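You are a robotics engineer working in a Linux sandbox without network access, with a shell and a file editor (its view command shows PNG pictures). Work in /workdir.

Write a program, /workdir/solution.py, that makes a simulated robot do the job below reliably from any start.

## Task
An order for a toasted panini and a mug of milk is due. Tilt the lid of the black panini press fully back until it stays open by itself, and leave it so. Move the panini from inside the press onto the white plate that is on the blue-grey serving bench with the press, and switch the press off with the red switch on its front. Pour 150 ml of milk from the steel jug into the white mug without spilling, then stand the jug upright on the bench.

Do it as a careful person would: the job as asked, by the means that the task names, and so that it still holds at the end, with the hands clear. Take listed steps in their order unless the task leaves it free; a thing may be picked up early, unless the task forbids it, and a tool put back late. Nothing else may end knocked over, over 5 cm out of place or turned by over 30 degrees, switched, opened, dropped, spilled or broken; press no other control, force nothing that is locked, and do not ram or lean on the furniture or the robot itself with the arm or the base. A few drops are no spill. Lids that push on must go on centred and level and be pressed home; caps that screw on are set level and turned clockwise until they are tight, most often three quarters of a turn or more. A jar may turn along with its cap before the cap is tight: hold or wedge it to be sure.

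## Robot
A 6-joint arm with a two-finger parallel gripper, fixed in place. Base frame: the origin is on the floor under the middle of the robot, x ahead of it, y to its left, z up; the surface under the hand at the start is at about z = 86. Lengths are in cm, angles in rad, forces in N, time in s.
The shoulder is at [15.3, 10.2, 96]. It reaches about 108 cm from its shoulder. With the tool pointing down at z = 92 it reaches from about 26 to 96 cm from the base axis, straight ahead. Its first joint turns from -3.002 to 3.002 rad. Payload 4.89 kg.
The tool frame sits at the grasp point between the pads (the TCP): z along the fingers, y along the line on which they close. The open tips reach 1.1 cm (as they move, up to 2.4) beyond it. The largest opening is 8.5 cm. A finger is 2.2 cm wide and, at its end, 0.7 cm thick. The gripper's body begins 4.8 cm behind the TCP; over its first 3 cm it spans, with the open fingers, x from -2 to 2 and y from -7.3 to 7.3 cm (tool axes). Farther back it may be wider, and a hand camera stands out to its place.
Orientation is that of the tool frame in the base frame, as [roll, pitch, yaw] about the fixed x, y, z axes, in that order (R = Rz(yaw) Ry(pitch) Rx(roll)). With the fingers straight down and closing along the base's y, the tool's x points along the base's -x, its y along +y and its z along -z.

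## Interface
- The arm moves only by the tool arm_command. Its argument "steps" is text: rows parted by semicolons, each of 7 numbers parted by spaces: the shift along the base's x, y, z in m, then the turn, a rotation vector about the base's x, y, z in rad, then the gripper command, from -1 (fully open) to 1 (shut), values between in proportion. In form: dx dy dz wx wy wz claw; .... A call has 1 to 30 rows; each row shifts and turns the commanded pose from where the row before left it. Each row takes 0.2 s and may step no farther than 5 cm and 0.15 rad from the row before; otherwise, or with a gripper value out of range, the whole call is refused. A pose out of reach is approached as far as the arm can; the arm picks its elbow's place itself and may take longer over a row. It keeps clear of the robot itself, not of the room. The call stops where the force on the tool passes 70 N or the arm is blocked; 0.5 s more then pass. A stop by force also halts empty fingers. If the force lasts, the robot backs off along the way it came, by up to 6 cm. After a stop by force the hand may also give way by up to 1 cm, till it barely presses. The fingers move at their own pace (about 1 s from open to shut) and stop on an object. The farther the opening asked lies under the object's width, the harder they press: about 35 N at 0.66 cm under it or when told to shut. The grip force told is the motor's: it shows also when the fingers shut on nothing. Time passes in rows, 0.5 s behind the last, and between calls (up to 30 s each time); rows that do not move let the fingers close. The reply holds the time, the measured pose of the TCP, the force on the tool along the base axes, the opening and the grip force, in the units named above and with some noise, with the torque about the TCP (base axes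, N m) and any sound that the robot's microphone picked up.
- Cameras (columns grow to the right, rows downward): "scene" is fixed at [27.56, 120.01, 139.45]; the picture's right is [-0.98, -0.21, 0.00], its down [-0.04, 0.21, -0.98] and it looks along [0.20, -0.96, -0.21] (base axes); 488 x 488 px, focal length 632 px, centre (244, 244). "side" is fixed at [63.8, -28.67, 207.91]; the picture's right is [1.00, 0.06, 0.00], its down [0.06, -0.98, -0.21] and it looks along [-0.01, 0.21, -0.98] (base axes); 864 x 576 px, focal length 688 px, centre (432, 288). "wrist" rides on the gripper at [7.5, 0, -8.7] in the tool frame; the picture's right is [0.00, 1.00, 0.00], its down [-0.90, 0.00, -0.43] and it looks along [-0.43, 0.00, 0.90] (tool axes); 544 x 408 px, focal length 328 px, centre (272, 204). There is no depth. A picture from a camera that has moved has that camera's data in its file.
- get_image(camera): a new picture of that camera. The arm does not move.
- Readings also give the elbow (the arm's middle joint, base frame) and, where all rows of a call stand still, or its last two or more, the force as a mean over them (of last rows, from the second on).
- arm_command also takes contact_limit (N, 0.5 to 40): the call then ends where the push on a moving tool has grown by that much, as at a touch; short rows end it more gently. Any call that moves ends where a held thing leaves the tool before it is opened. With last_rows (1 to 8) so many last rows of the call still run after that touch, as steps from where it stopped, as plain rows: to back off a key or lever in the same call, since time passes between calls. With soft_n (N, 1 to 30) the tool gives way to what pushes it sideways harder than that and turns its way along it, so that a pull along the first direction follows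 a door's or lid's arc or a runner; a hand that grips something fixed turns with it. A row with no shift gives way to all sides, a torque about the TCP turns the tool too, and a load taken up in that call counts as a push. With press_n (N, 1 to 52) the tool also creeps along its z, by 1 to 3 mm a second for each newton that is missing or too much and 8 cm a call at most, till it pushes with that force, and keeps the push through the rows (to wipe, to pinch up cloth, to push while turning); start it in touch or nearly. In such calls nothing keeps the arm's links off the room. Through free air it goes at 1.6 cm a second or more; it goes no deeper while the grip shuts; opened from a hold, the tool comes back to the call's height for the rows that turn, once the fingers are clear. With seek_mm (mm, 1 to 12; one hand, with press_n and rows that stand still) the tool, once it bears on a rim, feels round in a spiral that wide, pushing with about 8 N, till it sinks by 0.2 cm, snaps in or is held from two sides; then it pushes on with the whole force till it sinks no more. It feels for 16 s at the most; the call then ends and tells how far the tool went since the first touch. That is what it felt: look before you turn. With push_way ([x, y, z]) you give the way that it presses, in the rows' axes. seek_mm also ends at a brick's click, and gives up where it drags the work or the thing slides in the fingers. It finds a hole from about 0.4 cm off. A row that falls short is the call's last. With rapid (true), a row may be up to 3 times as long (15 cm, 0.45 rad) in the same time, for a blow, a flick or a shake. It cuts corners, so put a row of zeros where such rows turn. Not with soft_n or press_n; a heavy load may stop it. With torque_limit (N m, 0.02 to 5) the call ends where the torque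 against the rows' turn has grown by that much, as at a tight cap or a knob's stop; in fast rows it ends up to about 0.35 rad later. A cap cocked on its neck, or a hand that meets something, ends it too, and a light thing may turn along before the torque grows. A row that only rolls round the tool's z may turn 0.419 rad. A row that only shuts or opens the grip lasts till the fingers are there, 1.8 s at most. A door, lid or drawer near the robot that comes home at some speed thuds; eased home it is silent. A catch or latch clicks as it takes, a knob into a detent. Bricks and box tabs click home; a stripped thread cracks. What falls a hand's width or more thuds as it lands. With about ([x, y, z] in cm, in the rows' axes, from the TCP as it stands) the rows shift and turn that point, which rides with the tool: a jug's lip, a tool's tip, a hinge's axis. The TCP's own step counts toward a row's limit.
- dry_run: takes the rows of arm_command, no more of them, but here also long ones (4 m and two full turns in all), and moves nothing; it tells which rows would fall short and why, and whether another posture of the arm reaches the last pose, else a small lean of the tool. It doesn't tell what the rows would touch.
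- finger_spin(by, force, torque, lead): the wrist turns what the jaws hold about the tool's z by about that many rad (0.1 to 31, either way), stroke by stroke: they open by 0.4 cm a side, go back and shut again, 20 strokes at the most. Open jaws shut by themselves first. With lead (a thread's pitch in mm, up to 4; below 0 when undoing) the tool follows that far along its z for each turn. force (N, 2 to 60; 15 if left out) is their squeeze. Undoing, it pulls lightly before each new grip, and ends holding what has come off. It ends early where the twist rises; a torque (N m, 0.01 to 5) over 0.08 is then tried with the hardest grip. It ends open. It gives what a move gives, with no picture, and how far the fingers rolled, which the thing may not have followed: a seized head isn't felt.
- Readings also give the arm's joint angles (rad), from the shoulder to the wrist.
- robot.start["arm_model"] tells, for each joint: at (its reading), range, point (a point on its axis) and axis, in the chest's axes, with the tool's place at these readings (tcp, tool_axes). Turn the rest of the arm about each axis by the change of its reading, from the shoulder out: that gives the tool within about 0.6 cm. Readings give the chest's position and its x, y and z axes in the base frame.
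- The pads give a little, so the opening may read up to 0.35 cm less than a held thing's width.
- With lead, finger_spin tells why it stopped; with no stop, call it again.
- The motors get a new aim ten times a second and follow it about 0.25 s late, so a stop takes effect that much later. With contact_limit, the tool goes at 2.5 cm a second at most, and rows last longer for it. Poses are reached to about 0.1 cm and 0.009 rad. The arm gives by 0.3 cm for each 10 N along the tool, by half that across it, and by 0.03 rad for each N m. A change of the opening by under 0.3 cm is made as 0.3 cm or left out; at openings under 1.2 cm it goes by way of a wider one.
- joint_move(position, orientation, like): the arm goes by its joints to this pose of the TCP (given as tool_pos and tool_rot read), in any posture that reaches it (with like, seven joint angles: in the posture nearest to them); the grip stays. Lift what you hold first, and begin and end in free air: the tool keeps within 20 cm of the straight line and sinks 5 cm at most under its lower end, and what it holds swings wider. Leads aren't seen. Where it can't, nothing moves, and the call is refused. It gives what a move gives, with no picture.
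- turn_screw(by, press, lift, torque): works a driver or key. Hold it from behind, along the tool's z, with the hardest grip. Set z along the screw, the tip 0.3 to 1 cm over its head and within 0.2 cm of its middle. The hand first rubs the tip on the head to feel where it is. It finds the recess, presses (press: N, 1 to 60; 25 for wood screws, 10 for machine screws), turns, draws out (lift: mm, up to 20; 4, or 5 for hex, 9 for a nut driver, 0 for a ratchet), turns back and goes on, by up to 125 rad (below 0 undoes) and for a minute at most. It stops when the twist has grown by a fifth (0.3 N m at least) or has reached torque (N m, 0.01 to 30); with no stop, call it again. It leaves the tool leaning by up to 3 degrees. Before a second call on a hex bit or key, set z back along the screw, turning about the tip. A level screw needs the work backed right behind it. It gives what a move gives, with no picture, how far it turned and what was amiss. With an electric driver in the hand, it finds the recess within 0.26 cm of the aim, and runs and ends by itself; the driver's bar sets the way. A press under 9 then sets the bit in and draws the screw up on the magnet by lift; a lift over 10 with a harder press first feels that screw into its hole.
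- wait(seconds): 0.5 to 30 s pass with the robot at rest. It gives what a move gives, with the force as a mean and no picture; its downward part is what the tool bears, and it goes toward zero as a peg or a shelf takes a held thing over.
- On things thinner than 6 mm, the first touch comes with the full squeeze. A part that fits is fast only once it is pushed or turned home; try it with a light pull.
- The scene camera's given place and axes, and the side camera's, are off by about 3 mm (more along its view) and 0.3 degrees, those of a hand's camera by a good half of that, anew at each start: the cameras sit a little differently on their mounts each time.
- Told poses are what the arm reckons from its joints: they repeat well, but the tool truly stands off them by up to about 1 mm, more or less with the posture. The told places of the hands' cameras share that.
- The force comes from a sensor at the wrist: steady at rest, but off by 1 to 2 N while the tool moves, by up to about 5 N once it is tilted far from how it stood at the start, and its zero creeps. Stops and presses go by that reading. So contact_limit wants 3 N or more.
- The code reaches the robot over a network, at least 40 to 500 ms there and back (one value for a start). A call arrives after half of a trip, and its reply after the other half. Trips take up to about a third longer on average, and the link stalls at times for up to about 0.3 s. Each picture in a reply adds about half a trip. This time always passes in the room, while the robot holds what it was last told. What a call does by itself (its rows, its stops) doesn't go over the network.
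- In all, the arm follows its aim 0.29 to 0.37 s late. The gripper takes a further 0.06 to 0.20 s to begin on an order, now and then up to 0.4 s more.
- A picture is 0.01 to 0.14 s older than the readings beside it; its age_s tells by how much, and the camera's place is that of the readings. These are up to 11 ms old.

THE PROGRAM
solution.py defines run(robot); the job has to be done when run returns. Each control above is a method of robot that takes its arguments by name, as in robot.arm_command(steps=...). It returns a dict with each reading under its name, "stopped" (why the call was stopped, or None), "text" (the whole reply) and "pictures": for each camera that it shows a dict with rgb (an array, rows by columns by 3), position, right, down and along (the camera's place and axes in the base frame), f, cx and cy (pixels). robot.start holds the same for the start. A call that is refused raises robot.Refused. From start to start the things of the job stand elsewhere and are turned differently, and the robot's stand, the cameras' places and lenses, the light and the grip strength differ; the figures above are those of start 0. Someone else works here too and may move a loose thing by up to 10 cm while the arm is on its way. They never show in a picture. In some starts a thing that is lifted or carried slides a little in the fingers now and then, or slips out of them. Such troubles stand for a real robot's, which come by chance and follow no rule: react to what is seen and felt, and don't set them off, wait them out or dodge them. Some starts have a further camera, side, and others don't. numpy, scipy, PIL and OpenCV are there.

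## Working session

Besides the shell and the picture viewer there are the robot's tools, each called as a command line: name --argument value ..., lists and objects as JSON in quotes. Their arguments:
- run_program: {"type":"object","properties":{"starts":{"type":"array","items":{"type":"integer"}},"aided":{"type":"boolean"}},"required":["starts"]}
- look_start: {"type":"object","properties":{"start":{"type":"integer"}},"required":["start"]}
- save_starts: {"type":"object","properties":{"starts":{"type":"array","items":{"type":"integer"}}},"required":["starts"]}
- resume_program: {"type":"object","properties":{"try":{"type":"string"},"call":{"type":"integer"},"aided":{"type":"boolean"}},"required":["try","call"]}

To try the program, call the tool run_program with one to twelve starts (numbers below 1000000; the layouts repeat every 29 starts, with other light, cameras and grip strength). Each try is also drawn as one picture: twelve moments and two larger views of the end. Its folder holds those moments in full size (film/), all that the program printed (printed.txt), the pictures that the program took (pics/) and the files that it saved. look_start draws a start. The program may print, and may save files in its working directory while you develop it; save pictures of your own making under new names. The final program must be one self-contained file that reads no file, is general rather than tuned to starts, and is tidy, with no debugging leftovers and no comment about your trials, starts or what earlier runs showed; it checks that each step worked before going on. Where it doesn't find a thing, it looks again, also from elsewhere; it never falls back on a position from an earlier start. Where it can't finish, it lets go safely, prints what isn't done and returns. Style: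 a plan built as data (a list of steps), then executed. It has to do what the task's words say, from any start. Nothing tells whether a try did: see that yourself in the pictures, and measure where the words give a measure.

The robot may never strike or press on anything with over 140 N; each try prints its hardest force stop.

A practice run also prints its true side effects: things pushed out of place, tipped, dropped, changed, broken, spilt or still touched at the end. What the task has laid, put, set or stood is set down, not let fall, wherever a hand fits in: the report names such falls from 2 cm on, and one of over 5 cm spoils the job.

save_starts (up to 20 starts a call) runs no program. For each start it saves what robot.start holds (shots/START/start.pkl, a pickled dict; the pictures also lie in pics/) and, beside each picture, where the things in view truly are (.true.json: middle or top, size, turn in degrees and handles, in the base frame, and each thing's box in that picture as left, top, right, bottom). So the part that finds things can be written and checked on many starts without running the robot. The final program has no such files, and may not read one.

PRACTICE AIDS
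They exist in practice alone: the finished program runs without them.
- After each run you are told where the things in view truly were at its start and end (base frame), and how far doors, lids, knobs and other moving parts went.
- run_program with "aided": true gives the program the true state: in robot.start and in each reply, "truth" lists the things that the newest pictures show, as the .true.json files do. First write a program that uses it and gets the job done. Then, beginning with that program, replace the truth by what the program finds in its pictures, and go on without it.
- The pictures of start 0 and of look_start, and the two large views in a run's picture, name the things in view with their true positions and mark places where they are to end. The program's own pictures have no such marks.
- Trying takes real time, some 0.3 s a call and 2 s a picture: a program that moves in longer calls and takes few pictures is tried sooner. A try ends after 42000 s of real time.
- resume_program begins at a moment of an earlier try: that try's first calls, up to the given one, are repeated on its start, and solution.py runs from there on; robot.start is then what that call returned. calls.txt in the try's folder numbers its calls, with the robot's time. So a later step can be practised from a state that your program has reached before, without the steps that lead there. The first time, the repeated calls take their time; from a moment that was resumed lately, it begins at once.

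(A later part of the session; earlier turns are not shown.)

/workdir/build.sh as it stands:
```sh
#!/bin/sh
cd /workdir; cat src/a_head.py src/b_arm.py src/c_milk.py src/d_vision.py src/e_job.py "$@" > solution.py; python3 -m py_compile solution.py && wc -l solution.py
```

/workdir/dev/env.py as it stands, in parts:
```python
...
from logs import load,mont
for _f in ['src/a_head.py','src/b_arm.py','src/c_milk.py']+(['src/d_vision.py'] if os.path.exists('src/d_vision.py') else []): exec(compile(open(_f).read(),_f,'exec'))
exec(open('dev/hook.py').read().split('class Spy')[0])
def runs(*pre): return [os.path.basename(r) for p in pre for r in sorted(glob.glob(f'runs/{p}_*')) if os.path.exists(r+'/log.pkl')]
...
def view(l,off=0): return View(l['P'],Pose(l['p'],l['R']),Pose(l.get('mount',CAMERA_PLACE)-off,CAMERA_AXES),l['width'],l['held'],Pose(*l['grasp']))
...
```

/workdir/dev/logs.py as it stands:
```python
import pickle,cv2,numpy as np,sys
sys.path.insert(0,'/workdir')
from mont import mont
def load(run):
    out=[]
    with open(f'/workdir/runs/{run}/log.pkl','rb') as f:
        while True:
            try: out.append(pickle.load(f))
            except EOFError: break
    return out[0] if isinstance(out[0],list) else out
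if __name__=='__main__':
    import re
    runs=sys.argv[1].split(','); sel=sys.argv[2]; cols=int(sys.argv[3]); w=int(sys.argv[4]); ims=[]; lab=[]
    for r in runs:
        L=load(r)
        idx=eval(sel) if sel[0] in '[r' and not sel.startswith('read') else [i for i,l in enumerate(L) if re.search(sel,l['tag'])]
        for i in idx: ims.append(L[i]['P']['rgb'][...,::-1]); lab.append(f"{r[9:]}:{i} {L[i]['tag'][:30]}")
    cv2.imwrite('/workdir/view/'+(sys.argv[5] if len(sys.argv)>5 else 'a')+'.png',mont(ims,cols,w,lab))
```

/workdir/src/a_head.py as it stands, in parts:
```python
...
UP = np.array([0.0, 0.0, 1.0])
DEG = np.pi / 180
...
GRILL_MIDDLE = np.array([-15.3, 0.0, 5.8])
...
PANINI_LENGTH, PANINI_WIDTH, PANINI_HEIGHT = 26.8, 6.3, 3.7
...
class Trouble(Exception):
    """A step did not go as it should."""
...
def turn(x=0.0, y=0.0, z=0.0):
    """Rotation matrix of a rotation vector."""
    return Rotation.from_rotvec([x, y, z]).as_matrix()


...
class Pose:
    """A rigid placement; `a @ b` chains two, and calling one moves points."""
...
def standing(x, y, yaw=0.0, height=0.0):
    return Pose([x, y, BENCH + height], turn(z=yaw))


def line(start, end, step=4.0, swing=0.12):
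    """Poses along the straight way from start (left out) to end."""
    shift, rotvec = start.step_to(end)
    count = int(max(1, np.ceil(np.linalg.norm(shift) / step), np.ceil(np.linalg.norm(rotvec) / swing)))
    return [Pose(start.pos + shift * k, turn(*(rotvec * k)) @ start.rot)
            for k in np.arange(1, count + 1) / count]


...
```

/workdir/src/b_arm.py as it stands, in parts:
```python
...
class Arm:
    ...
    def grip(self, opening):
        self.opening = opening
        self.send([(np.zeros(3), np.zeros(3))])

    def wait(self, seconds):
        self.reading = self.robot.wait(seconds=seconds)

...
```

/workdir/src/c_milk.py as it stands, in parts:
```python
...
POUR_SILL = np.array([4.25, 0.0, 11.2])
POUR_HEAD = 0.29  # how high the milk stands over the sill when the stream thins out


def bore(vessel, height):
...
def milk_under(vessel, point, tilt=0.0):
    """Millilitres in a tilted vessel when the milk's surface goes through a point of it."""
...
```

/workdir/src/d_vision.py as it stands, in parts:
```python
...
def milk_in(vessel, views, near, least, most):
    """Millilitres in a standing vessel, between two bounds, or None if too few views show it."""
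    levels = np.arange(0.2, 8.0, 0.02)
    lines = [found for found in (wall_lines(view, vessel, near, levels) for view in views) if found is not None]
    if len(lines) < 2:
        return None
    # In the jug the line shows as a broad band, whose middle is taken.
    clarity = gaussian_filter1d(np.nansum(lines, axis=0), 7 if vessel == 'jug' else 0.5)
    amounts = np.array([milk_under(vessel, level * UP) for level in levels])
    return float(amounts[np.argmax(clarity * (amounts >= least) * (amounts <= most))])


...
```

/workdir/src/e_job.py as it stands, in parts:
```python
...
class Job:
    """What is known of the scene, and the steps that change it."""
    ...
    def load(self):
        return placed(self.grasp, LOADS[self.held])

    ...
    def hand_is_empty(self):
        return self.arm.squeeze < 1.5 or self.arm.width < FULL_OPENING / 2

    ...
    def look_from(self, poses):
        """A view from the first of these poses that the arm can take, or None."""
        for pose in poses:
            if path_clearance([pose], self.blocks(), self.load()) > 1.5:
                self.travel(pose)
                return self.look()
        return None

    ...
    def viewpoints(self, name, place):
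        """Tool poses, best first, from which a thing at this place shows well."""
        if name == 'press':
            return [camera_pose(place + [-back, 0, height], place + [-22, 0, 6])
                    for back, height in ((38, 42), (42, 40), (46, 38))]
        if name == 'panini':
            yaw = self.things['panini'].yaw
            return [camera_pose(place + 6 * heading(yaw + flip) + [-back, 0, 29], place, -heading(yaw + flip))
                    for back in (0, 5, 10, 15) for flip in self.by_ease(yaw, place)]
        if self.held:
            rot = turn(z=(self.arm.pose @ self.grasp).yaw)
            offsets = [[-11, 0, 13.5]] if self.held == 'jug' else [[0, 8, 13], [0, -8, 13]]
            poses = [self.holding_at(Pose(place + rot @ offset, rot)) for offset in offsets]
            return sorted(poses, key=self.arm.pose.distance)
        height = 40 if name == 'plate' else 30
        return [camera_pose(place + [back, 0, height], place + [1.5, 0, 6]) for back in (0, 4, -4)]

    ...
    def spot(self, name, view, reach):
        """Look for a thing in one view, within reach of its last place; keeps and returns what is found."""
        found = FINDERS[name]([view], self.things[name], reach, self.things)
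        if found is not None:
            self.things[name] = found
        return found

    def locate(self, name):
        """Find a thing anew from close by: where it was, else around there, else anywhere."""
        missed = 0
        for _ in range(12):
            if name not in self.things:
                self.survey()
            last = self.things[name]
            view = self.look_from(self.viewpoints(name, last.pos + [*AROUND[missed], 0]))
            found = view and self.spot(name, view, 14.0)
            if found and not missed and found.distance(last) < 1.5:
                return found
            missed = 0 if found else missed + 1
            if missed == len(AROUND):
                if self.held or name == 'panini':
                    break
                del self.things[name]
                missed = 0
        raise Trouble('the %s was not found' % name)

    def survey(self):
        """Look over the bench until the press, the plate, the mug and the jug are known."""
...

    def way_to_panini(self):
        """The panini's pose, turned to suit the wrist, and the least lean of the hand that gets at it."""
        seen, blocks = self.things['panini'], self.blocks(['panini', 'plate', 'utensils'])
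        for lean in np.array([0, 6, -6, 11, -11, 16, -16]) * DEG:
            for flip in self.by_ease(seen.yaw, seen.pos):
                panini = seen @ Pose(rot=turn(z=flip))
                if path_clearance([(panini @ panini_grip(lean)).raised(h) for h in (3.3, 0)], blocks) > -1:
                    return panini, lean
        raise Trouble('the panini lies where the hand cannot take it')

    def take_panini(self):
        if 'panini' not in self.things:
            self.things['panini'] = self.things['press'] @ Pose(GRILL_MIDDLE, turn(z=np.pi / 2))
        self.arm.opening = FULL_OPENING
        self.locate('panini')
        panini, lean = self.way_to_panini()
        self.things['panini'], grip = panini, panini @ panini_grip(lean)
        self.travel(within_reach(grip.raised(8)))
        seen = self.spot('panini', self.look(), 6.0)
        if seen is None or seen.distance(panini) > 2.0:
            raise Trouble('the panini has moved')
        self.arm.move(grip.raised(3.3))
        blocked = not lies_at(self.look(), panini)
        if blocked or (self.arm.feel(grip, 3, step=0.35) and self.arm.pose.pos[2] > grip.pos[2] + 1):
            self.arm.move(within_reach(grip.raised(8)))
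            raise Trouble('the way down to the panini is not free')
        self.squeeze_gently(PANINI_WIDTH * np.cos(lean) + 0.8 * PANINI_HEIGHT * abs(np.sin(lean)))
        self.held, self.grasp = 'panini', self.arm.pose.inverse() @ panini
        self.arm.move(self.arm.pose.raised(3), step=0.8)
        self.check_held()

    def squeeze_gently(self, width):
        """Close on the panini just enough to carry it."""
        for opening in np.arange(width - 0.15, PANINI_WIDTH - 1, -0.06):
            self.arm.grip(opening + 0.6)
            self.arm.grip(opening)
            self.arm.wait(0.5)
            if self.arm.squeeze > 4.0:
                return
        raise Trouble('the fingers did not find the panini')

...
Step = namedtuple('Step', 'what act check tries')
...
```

View /workdir/view/a.png

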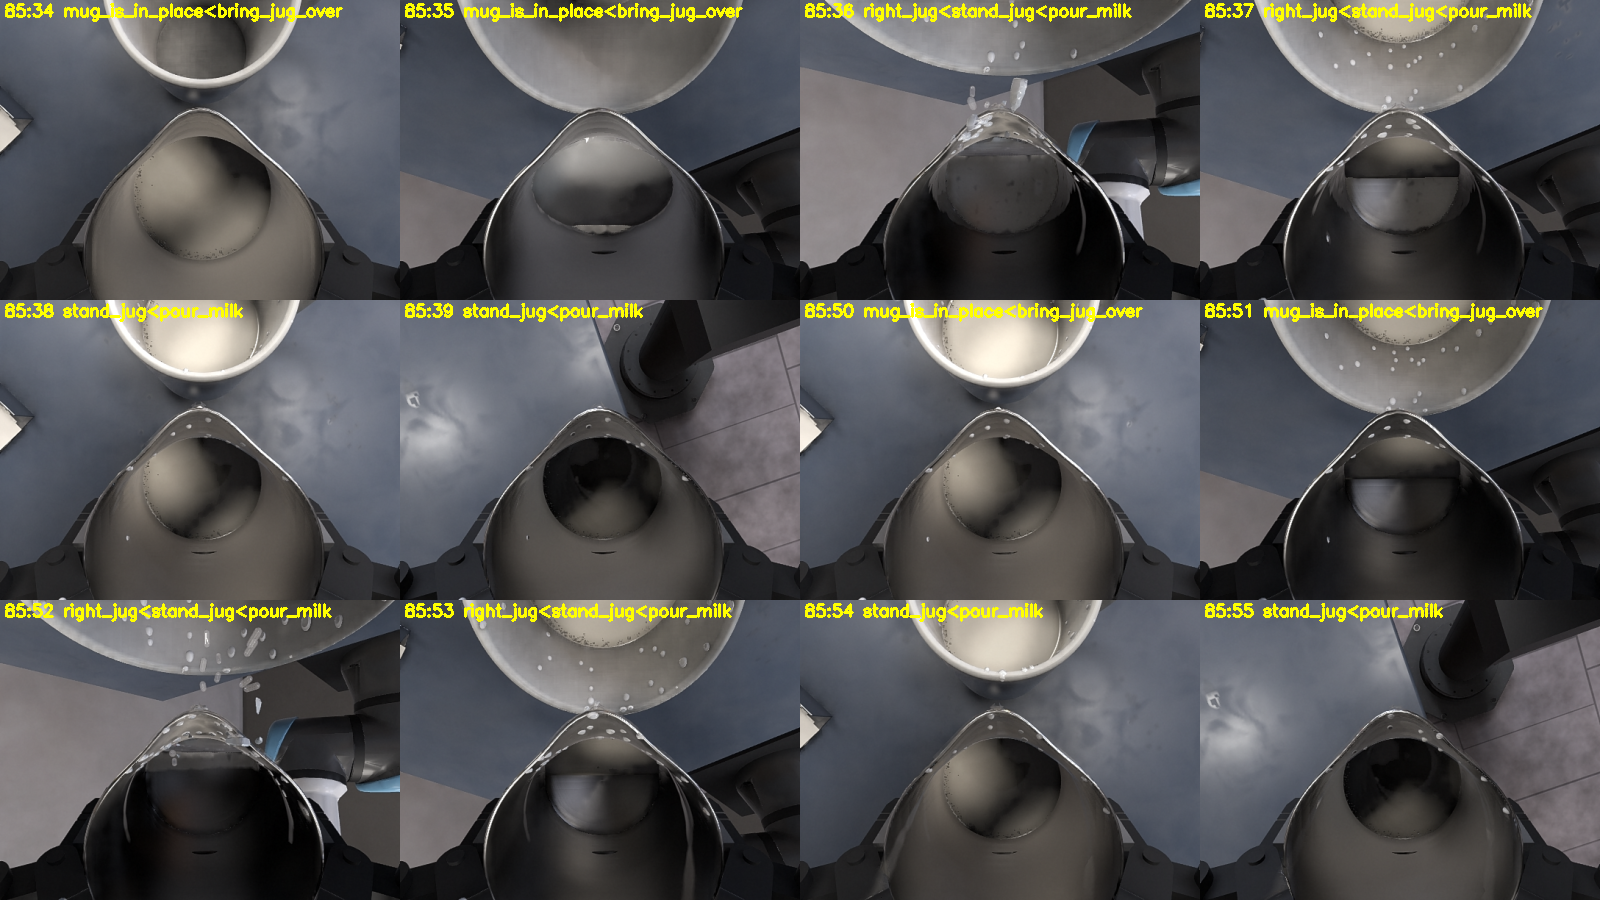

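```bash
cd /workdir && python3 - <<'EOF'
def sub(f,a,b):
    s=open(f).read(); assert s.count(a)==1,(f,a,s.count(a)); open(f,'w').write(s.replace(a,b))
v='src/d_vision.py'
s=open(v).read(); i=s.index("    # In the jug the line shows"); j=s.index("\n\nFINDERS")
s=s[:i]+'''    clarity = np.nansum(lines, axis=0)
    amounts = np.array([milk_under(vessel, level * UP) for level in levels])
    band = np.argmax(gaussian_filter1d(clarity, 7) * (amounts >= least) * (amounts <= most))
    if vessel == 'jug':
        return float(amounts[band])
    # On white china only the band's upper edge is sharp, and that lies a meniscus over the level.
    top = band + np.argmin(gaussian_filter1d(clarity, 7, order=1)[band:band + 25])
    return milk_under(vessel, (levels[top] - MENISCUS) * UP)
'''+s[j:]
open(v,'w').write(s)
sub('src/c_milk.py',"stream thins out\n","stream thins out\nMENISCUS = 0.18\n")
EOF
cat > dev/t_mug.py <<'EOF'
exec(open('dev/env.py').read())
OFF=pickle.load(open('dev/off.pkl','rb'))
for r in runs('016','019','024','025','027'):
    L=load(r); M=[l for l in L if l['tag'].startswith('measure:mug')]; out=[]; last=0
    for n in range(len(M)//4):
        last=milk_in('mug',[view(l,OFF.get(r,0)) for l in M[4*n:4*n+4]],Pose(*M[4*n]['things']['mug']),last-5,190); out.append(round(last))
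    print(r,out,end=' ; ')
print([(l['tag'][:24],l['things']['mug'][0][:2].round(2).tolist()) for l in load('027_start85') if 'mug' in l['things'] and l['tag'].startswith(('measure','locate:jug'))][::2])
EOF
python3 dev/t_mug.py; sed -n 30,42p runs/027_start87/calls.txt
cat > dev/soft.py <<'EOF'

# ======== test: light squeeze
def _sq(self,width):
    for opening in np.arange(width-0.08,5,-0.02):
        self.arm.grip(opening+0.6); self.arm.grip(opening); self.arm.wait(0.5)
        print(round(opening,2),self.arm.width,self.arm.squeeze,self.arm.reading['force'][2])
        if self.arm.squeeze>1.5: return
Job.squeeze_gently=_sq
def _ch(self):
    self.arm.wait(1); print('held',self.arm.width,self.arm.squeeze,np.round(self.arm.reading['force'],1).tolist(),np.round(self.arm.reading['torque'],2).tolist())
Job.check_held=_ch
_run2=run
def run(robot):
    global PLAN
    def setup(job):
        job.lid_up=True; job.things.update(press=standing(103.3,-2),plate=standing(41.2,-28.4),mug=standing(34,-8),jug=standing(40,27.3,147*DEG))
    PLAN=[Step('setup',setup,None,1),PLAN[3]]
    _run2(robot)
EOF
./build.sh dev/hook.py dev/soft.py
```

```text
016_start0 [132, 139, 140] ; 016_start1 [126, 133, 136, 138, 140] ; 019_start2 [138, 141, 143] ; 019_start3 [141] ; 019_start5 [136, 141, 142] ; 019_start6 [] ; 019_start7 [138, 142] ; 019_start8 [140, 146] ; 024_start10 [151] ; 024_start11 [149] ; 024_start12 [145, 148] ; 024_start13 [151] ; 024_start6 [146] ; 024_start9 [117, 146] ; 025_start72 [151] ; 025_start73 [151] ; 025_start74 [153] ; 025_start75 [] ; 025_start76 [143] ; 025_start77 [161] ; 025_start78 [148] ; 025_start79 [151] ; 027_start104 [146, 156] ; 027_start75 [146] ; 027_start80 [142] ; 027_start81 [149] ; 027_start82 [152] ; 027_start83 [149] ; 027_start84 [150] ; 027_start85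 [149, 156] ; 027_start86 [148] ; 027_start87 [151] ; 027_start88 [151] ; 027_start91 [147] ; [('locate:jug<measure:jug<p', [52.98, -1.26]), ('measure:jug<pour_milk', [52.98, -1.26]), ('measure:jug<pour_milk', [52.98, -1.26]), ('measure:mug<milk_is_pour', [52.94, -1.36]), ('measure:mug<milk_is_pour', [52.94, -1.36]), ('locate:jug<pour_milk', [52.94, -1.35]), ('measure:mug<milk_is_pour', [53.0, -1.41]), ('measure:mug<milk_is_pour', [53.0, -1.41])]
30 55.9 s arm_command
31 56.0 s get_image
32 57.3 s arm_command
33 57.4 s get_image
34 58.5 s arm_command
35 58.6 s get_image
36 61.3 s arm_command
37 62.6 s arm_command
38 63.6 s arm_command
39 64.7 s wait
40 65.8 s arm_command
41 66.8 s arm_command
42 67.9 s wait
1486 solution.py
```

resume_program --try "027_start87" --call 29

```text
start 87: the program ran to its end; ended at 192 s after 96 calls; force stops 0; side effects: none; picture: runs/028_start87/film.png
truly, at the start (base frame, cm): panini press lid middle [90.4, -2.0, 97.9], turned to 11.5 degrees (shut 0.0, open 100.0); cheese panini middle [88.0, -2.0, 93.6], turned 0.0 degrees; side plate middle [41.2, -28.4, 87.0], turned 139.0 degrees; panini press switch middle [77.9, -13.0, 88.7], turned to 7.0 degrees (shut -7.0, open 7.0); steel milk jug middle [41.7, 26.3, 91.5], turned -33.0 degrees; mug middle [33.7, -6.2, 90.7], turned 98.0 degrees; serving bench top [70.0, -53.3, 86.0], turned -90.0 degrees
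truly, at the end (base frame, cm): panini press lid middle [107.8, -2.0, 106.1], turned to 100.0 degrees (shut 0.0, open 100.0); cheese panini middle [88.0, -2.0, 93.7], turned 1.0 degrees; side plate middle [41.2, -28.4, 87.0], turned 139.0 degrees; panini press switch middle [77.9, -13.0, 88.7], turned to 7.0 degrees (shut -7.0, open 7.0); steel milk jug middle [41.7, 26.3, 91.5], turned -33.0 degrees; mug middle [33.7, -6.2, 90.7], turned 98.0 degrees; serving bench top [70.0, -53.3, 86.0], turned -90.0 degrees; tongs middle [64.0, -3.6, 87.5], turned -90.0 degrees; loyalty card middle [61.5, -25.5, 86.0], turned -87.0 degrees
truly, parts that move: panini press lid turns from 0 (shut) to 100 (open) degrees: 11.5 at the start, 11.5 to 100 on the way, 100 at the end; panini press switch turns from -7 (shut) to 7 (open) degrees: 7 at the start, 7 to 7 on the way, 7 at the end; spray bottle trigger turns from 0 (shut) to 20 (open) degrees: -0 at the start, -0 to -0 on the way, -0 at the end
lies 0.91 | 6.22 6.27 1.8 0.3 | held 6.24 0.1 [-0.4, 0.5, -0.8] [-0.07, -0.05, 0.0] | held 6.24 0.0 [0.5, -0.5, -0.8] [0.07, 0.07, 0.01] | held 6.24 0.1 [0.2, 0.7, -0.8] [-0.09, 0.03, 0.0] | move the panini onto the plate: the panini was not found | move the panini onto the plate: the panini was not found | move the panini onto the plate: the panini was not found | move the panini onto the plate: the panini was not found | move the panini onto the plate: the panini was not found | move the panini onto the plate: the panini was not found | NOT DONE: move the panini onto the plate | DONE 1
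```

```bash
cd /workdir && python3 - <<'EOF'
def sub(f,a,b):
    s=open(f).read(); assert s.count(a)==1,(f,a,s.count(a)); open(f,'w').write(s.replace(a,b))
e='src/e_job.py'
sub(e,'''            if name not in self.things:
                self.survey()
            last''','''            if name not in self.things:
                self.seek_panini() if name == 'panini' else self.survey()
            last''')
sub(e,"if self.held or name == 'panini':","if self.held:")
sub(e,'''        if 'panini' not in self.things:
            self.things['panini'] = self.things['press'] @ Pose(GRILL_MIDDLE, turn(z=np.pi / 2))
''','')
sub(e,'''    def way_to_panini(self):''','''    def seek_panini(self):
        """Look for the panini on the grill, and from there along the way to the plate."""
        grill = self.things['press'] @ Pose(GRILL_MIDDLE, turn(z=np.pi / 2))
        for place in [grill] + line(grill, Pose(self.things['plate'].pos, grill.rot), step=14):
            self.things['panini'] = place
            view = self.look_from(self.viewpoints('panini', place.pos))
            if view and self.spot('panini', view, 14.0):
                return
        del self.things['panini']
        raise Trouble('the panini was not found')

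    def way_to_panini(self):''')
sub(e,'''                self.seek_panini() if name == 'panini' else self.survey()
''','''                seek = self.seek_panini if name == 'panini' else self.survey
                seek()
''')
sub(e,'PANINI_WIDTH - 1, -0.06','PANINI_WIDTH - 0.8, -0.03')
sub(e,'self.arm.squeeze > 4.0','self.arm.squeeze > 3.6')
sub(e,'0.8 * PANINI_HEIGHT','0.5 * PANINI_HEIGHT')
sub('dev/soft.py','''        if self.arm.squeeze>1.5: return''','''        if self.arm.squeeze>LIM[0]: LIM[0]+=1.0; return''')
sub('dev/soft.py','def _sq','LIM=[1.5]\ndef _sq')
EOF
./build.sh dev/hook.py dev/soft.py
```

```text
1497 solution.py
```

resume_program --try "027_start87" --call 29

```text
start 87: the program ran to its end; ended at 96 s after 33 calls; force stops 0; side effects: none; picture: runs/029_start87/film.png
truly, at the start (base frame, cm): panini press lid middle [90.4, -2.0, 97.9], turned to 11.5 degrees (shut 0.0, open 100.0); cheese panini middle [88.0, -2.0, 93.6], turned 0.0 degrees; side plate middle [41.2, -28.4, 87.0], turned 139.0 degrees; panini press switch middle [77.9, -13.0, 88.7], turned to 7.0 degrees (shut -7.0, open 7.0); steel milk jug middle [41.7, 26.3, 91.5], turned -33.0 degrees; mug middle [33.7, -6.2, 90.7], turned 98.0 degrees; serving bench top [70.0, -53.3, 86.0], turned -90.0 degrees
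truly, at the end (base frame, cm): panini press lid middle [107.8, -2.0, 106.1], turned to 100.0 degrees (shut 0.0, open 100.0); cheese panini middle [41.5, -28.2, 89.7], turned -29.0 degrees; side plate middle [41.2, -28.4, 87.0], turned 139.0 degrees; panini press switch middle [77.9, -13.0, 88.7], turned to 7.0 degrees (shut -7.0, open 7.0); steel milk jug middle [41.7, 26.3, 91.5], turned -33.0 degrees; mug middle [33.7, -6.2, 90.7], turned 98.0 degrees; serving bench top [70.0, -53.3, 86.0], turned -90.0 degrees; loyalty card middle [61.5, -25.5, 86.0], turned -87.0 degrees; pancake middle [65.5, -50.5, 87.0]; ink pad middle [75.0, -25.5, 86.8], turned -90.0 degrees; tongs middle [64.0, -3.6, 87.5], turned -90.0 degrees; ham panini middle [76.5, -39.3, 88.1]; raspberry doughnut middle [76.5, -48.9, 87.9]
truly, parts that move: panini press lid turns from 0 (shut) to 100 (open) degrees: 11.5 at the start, 11.5 to 100 on the way, 100 at the end; panini press switch turns from -7 (shut) to 7 (open) degrees: 7 at the start, 7 to 7 on the way, 7 at the end; spray bottle trigger turns from 0 (shut) to 20 (open) degrees: -0 at the start, -0 to -0 on the way, -0 at the end
lies 0.91 | 6.22 6.27 1.5 0.4 | 6.2 6.27 3.2 -0.7 | held 6.24 1.9 [-0.7, -0.7, -2.9] [0.1, -0.1, -0.03] | held 6.24 1.6 [-0.4, 0.4, -2.4] [-0.04, -0.06, 0.0] | held 6.24 1.9 [0.5, 0.0, -2.9] [0.01, 0.08, -0.01] | The mug holds about 0 ml. | DONE 2
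```

```bash
cd /workdir && python3 - <<'EOF'
def sub(f,a,b):
    s=open(f).read(); assert s.count(a)==1,(f,a,s.count(a)); open(f,'w').write(s.replace(a,b))
sub('src/e_job.py','self.arm.squeeze < 1.5','self.arm.squeeze < 0.9')
EOF
cat > dev/soft.py <<'EOF'

# ======== test: a missed grip that goes unnoticed
N=[0]; _sq0=Job.squeeze_gently; _ch0=Job.check_held
def _sq(self,width):
    N[0]+=1
    if N[0]>1: _sq0(self,width)
Job.squeeze_gently=_sq
Job.check_held=lambda self: _ch0(self) if N[0]>1 else None
_run2=run
def run(robot):
    global PLAN
    def setup(job):
        job.lid_up=True; job.things.update(press=standing(103.3,-2),plate=standing(41.2,-28.4),mug=standing(34,-8),jug=standing(40,27.3,147*DEG))
    PLAN=[Step('setup',setup,None,1),PLAN[3]]
    _run2(robot)
EOF
./build.sh dev/hook.py dev/soft.py
```

```text
1493 solution.py
```

resume_program --try "027_start87" --call 29

```text
start 87: the program ran to its end; ended at 146 s after 67 calls; force stops 0; side effects: none; picture: runs/030_start87/film.png
truly, at the start (base frame, cm): panini press lid middle [90.4, -2.0, 97.9], turned to 11.5 degrees (shut 0.0, open 100.0); cheese panini middle [88.0, -2.0, 93.6], turned 0.0 degrees; side plate middle [41.2, -28.4, 87.0], turned 139.0 degrees; panini press switch middle [77.9, -13.0, 88.7], turned to 7.0 degrees (shut -7.0, open 7.0); steel milk jug middle [41.7, 26.3, 91.5], turned -33.0 degrees; mug middle [33.7, -6.2, 90.7], turned 98.0 degrees; serving bench top [70.0, -53.3, 86.0], turned -90.0 degrees
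truly, at the end (base frame, cm): panini press lid middle [107.8, -2.0, 106.1], turned to 100.0 degrees (shut 0.0, open 100.0); cheese panini middle [41.0, -28.0, 89.7], turned -29.0 degrees; side plate middle [41.2, -28.4, 87.0], turned 139.0 degrees; panini press switch middle [77.9, -13.0, 88.7], turned to 7.0 degrees (shut -7.0, open 7.0); steel milk jug middle [41.7, 26.3, 91.5], turned -33.0 degrees; mug middle [33.7, -6.2, 90.7], turned 98.0 degrees; serving bench top [70.0, -53.3, 86.0], turned -90.0 degrees; loyalty card middle [61.5, -25.5, 86.0], turned -87.0 degrees; pancake middle [65.5, -50.5, 87.0]; ink pad middle [75.0, -25.5, 86.8], turned -90.0 degrees; tongs middle [64.0, -3.6, 87.5], turned -90.0 degrees; ham panini middle [76.5, -39.3, 88.1]
truly, parts that move: panini press lid turns from 0 (shut) to 100 (open) degrees: 11.5 at the start, 11.5 to 100 on the way, 100 at the end; panini press switch turns from -7 (shut) to 7 (open) degrees: 7 at the start, 7 to 7 on the way, 7 at the end; spray bottle trigger turns from 0 (shut) to 20 (open) degrees: -0 at the start, -0 to -0 on the way, -0 at the end
lies 0.92 | lies 0.91 |  squeeze_gently 124.7 (6.27, 3.9) | stop 125.3 stopped in row 1: the held thing left the tool; the commanded pose is now the measured one [87.89, -2.16, 94.65] [-0.3, 0.7, -2.8] | move the panini onto the plate: a move was stopped: stopped in row 1: the held thing left the tool; the commanded pose is now the measured one | The mug holds about 0 ml. | DONE 2
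```

```bash
cd /workdir && sed -i 's/self.arm.squeeze > 3.6/self.arm.squeeze > 4.2/' src/e_job.py && ./build.sh dev/hook.py
```

```text
1478 solution.py
```

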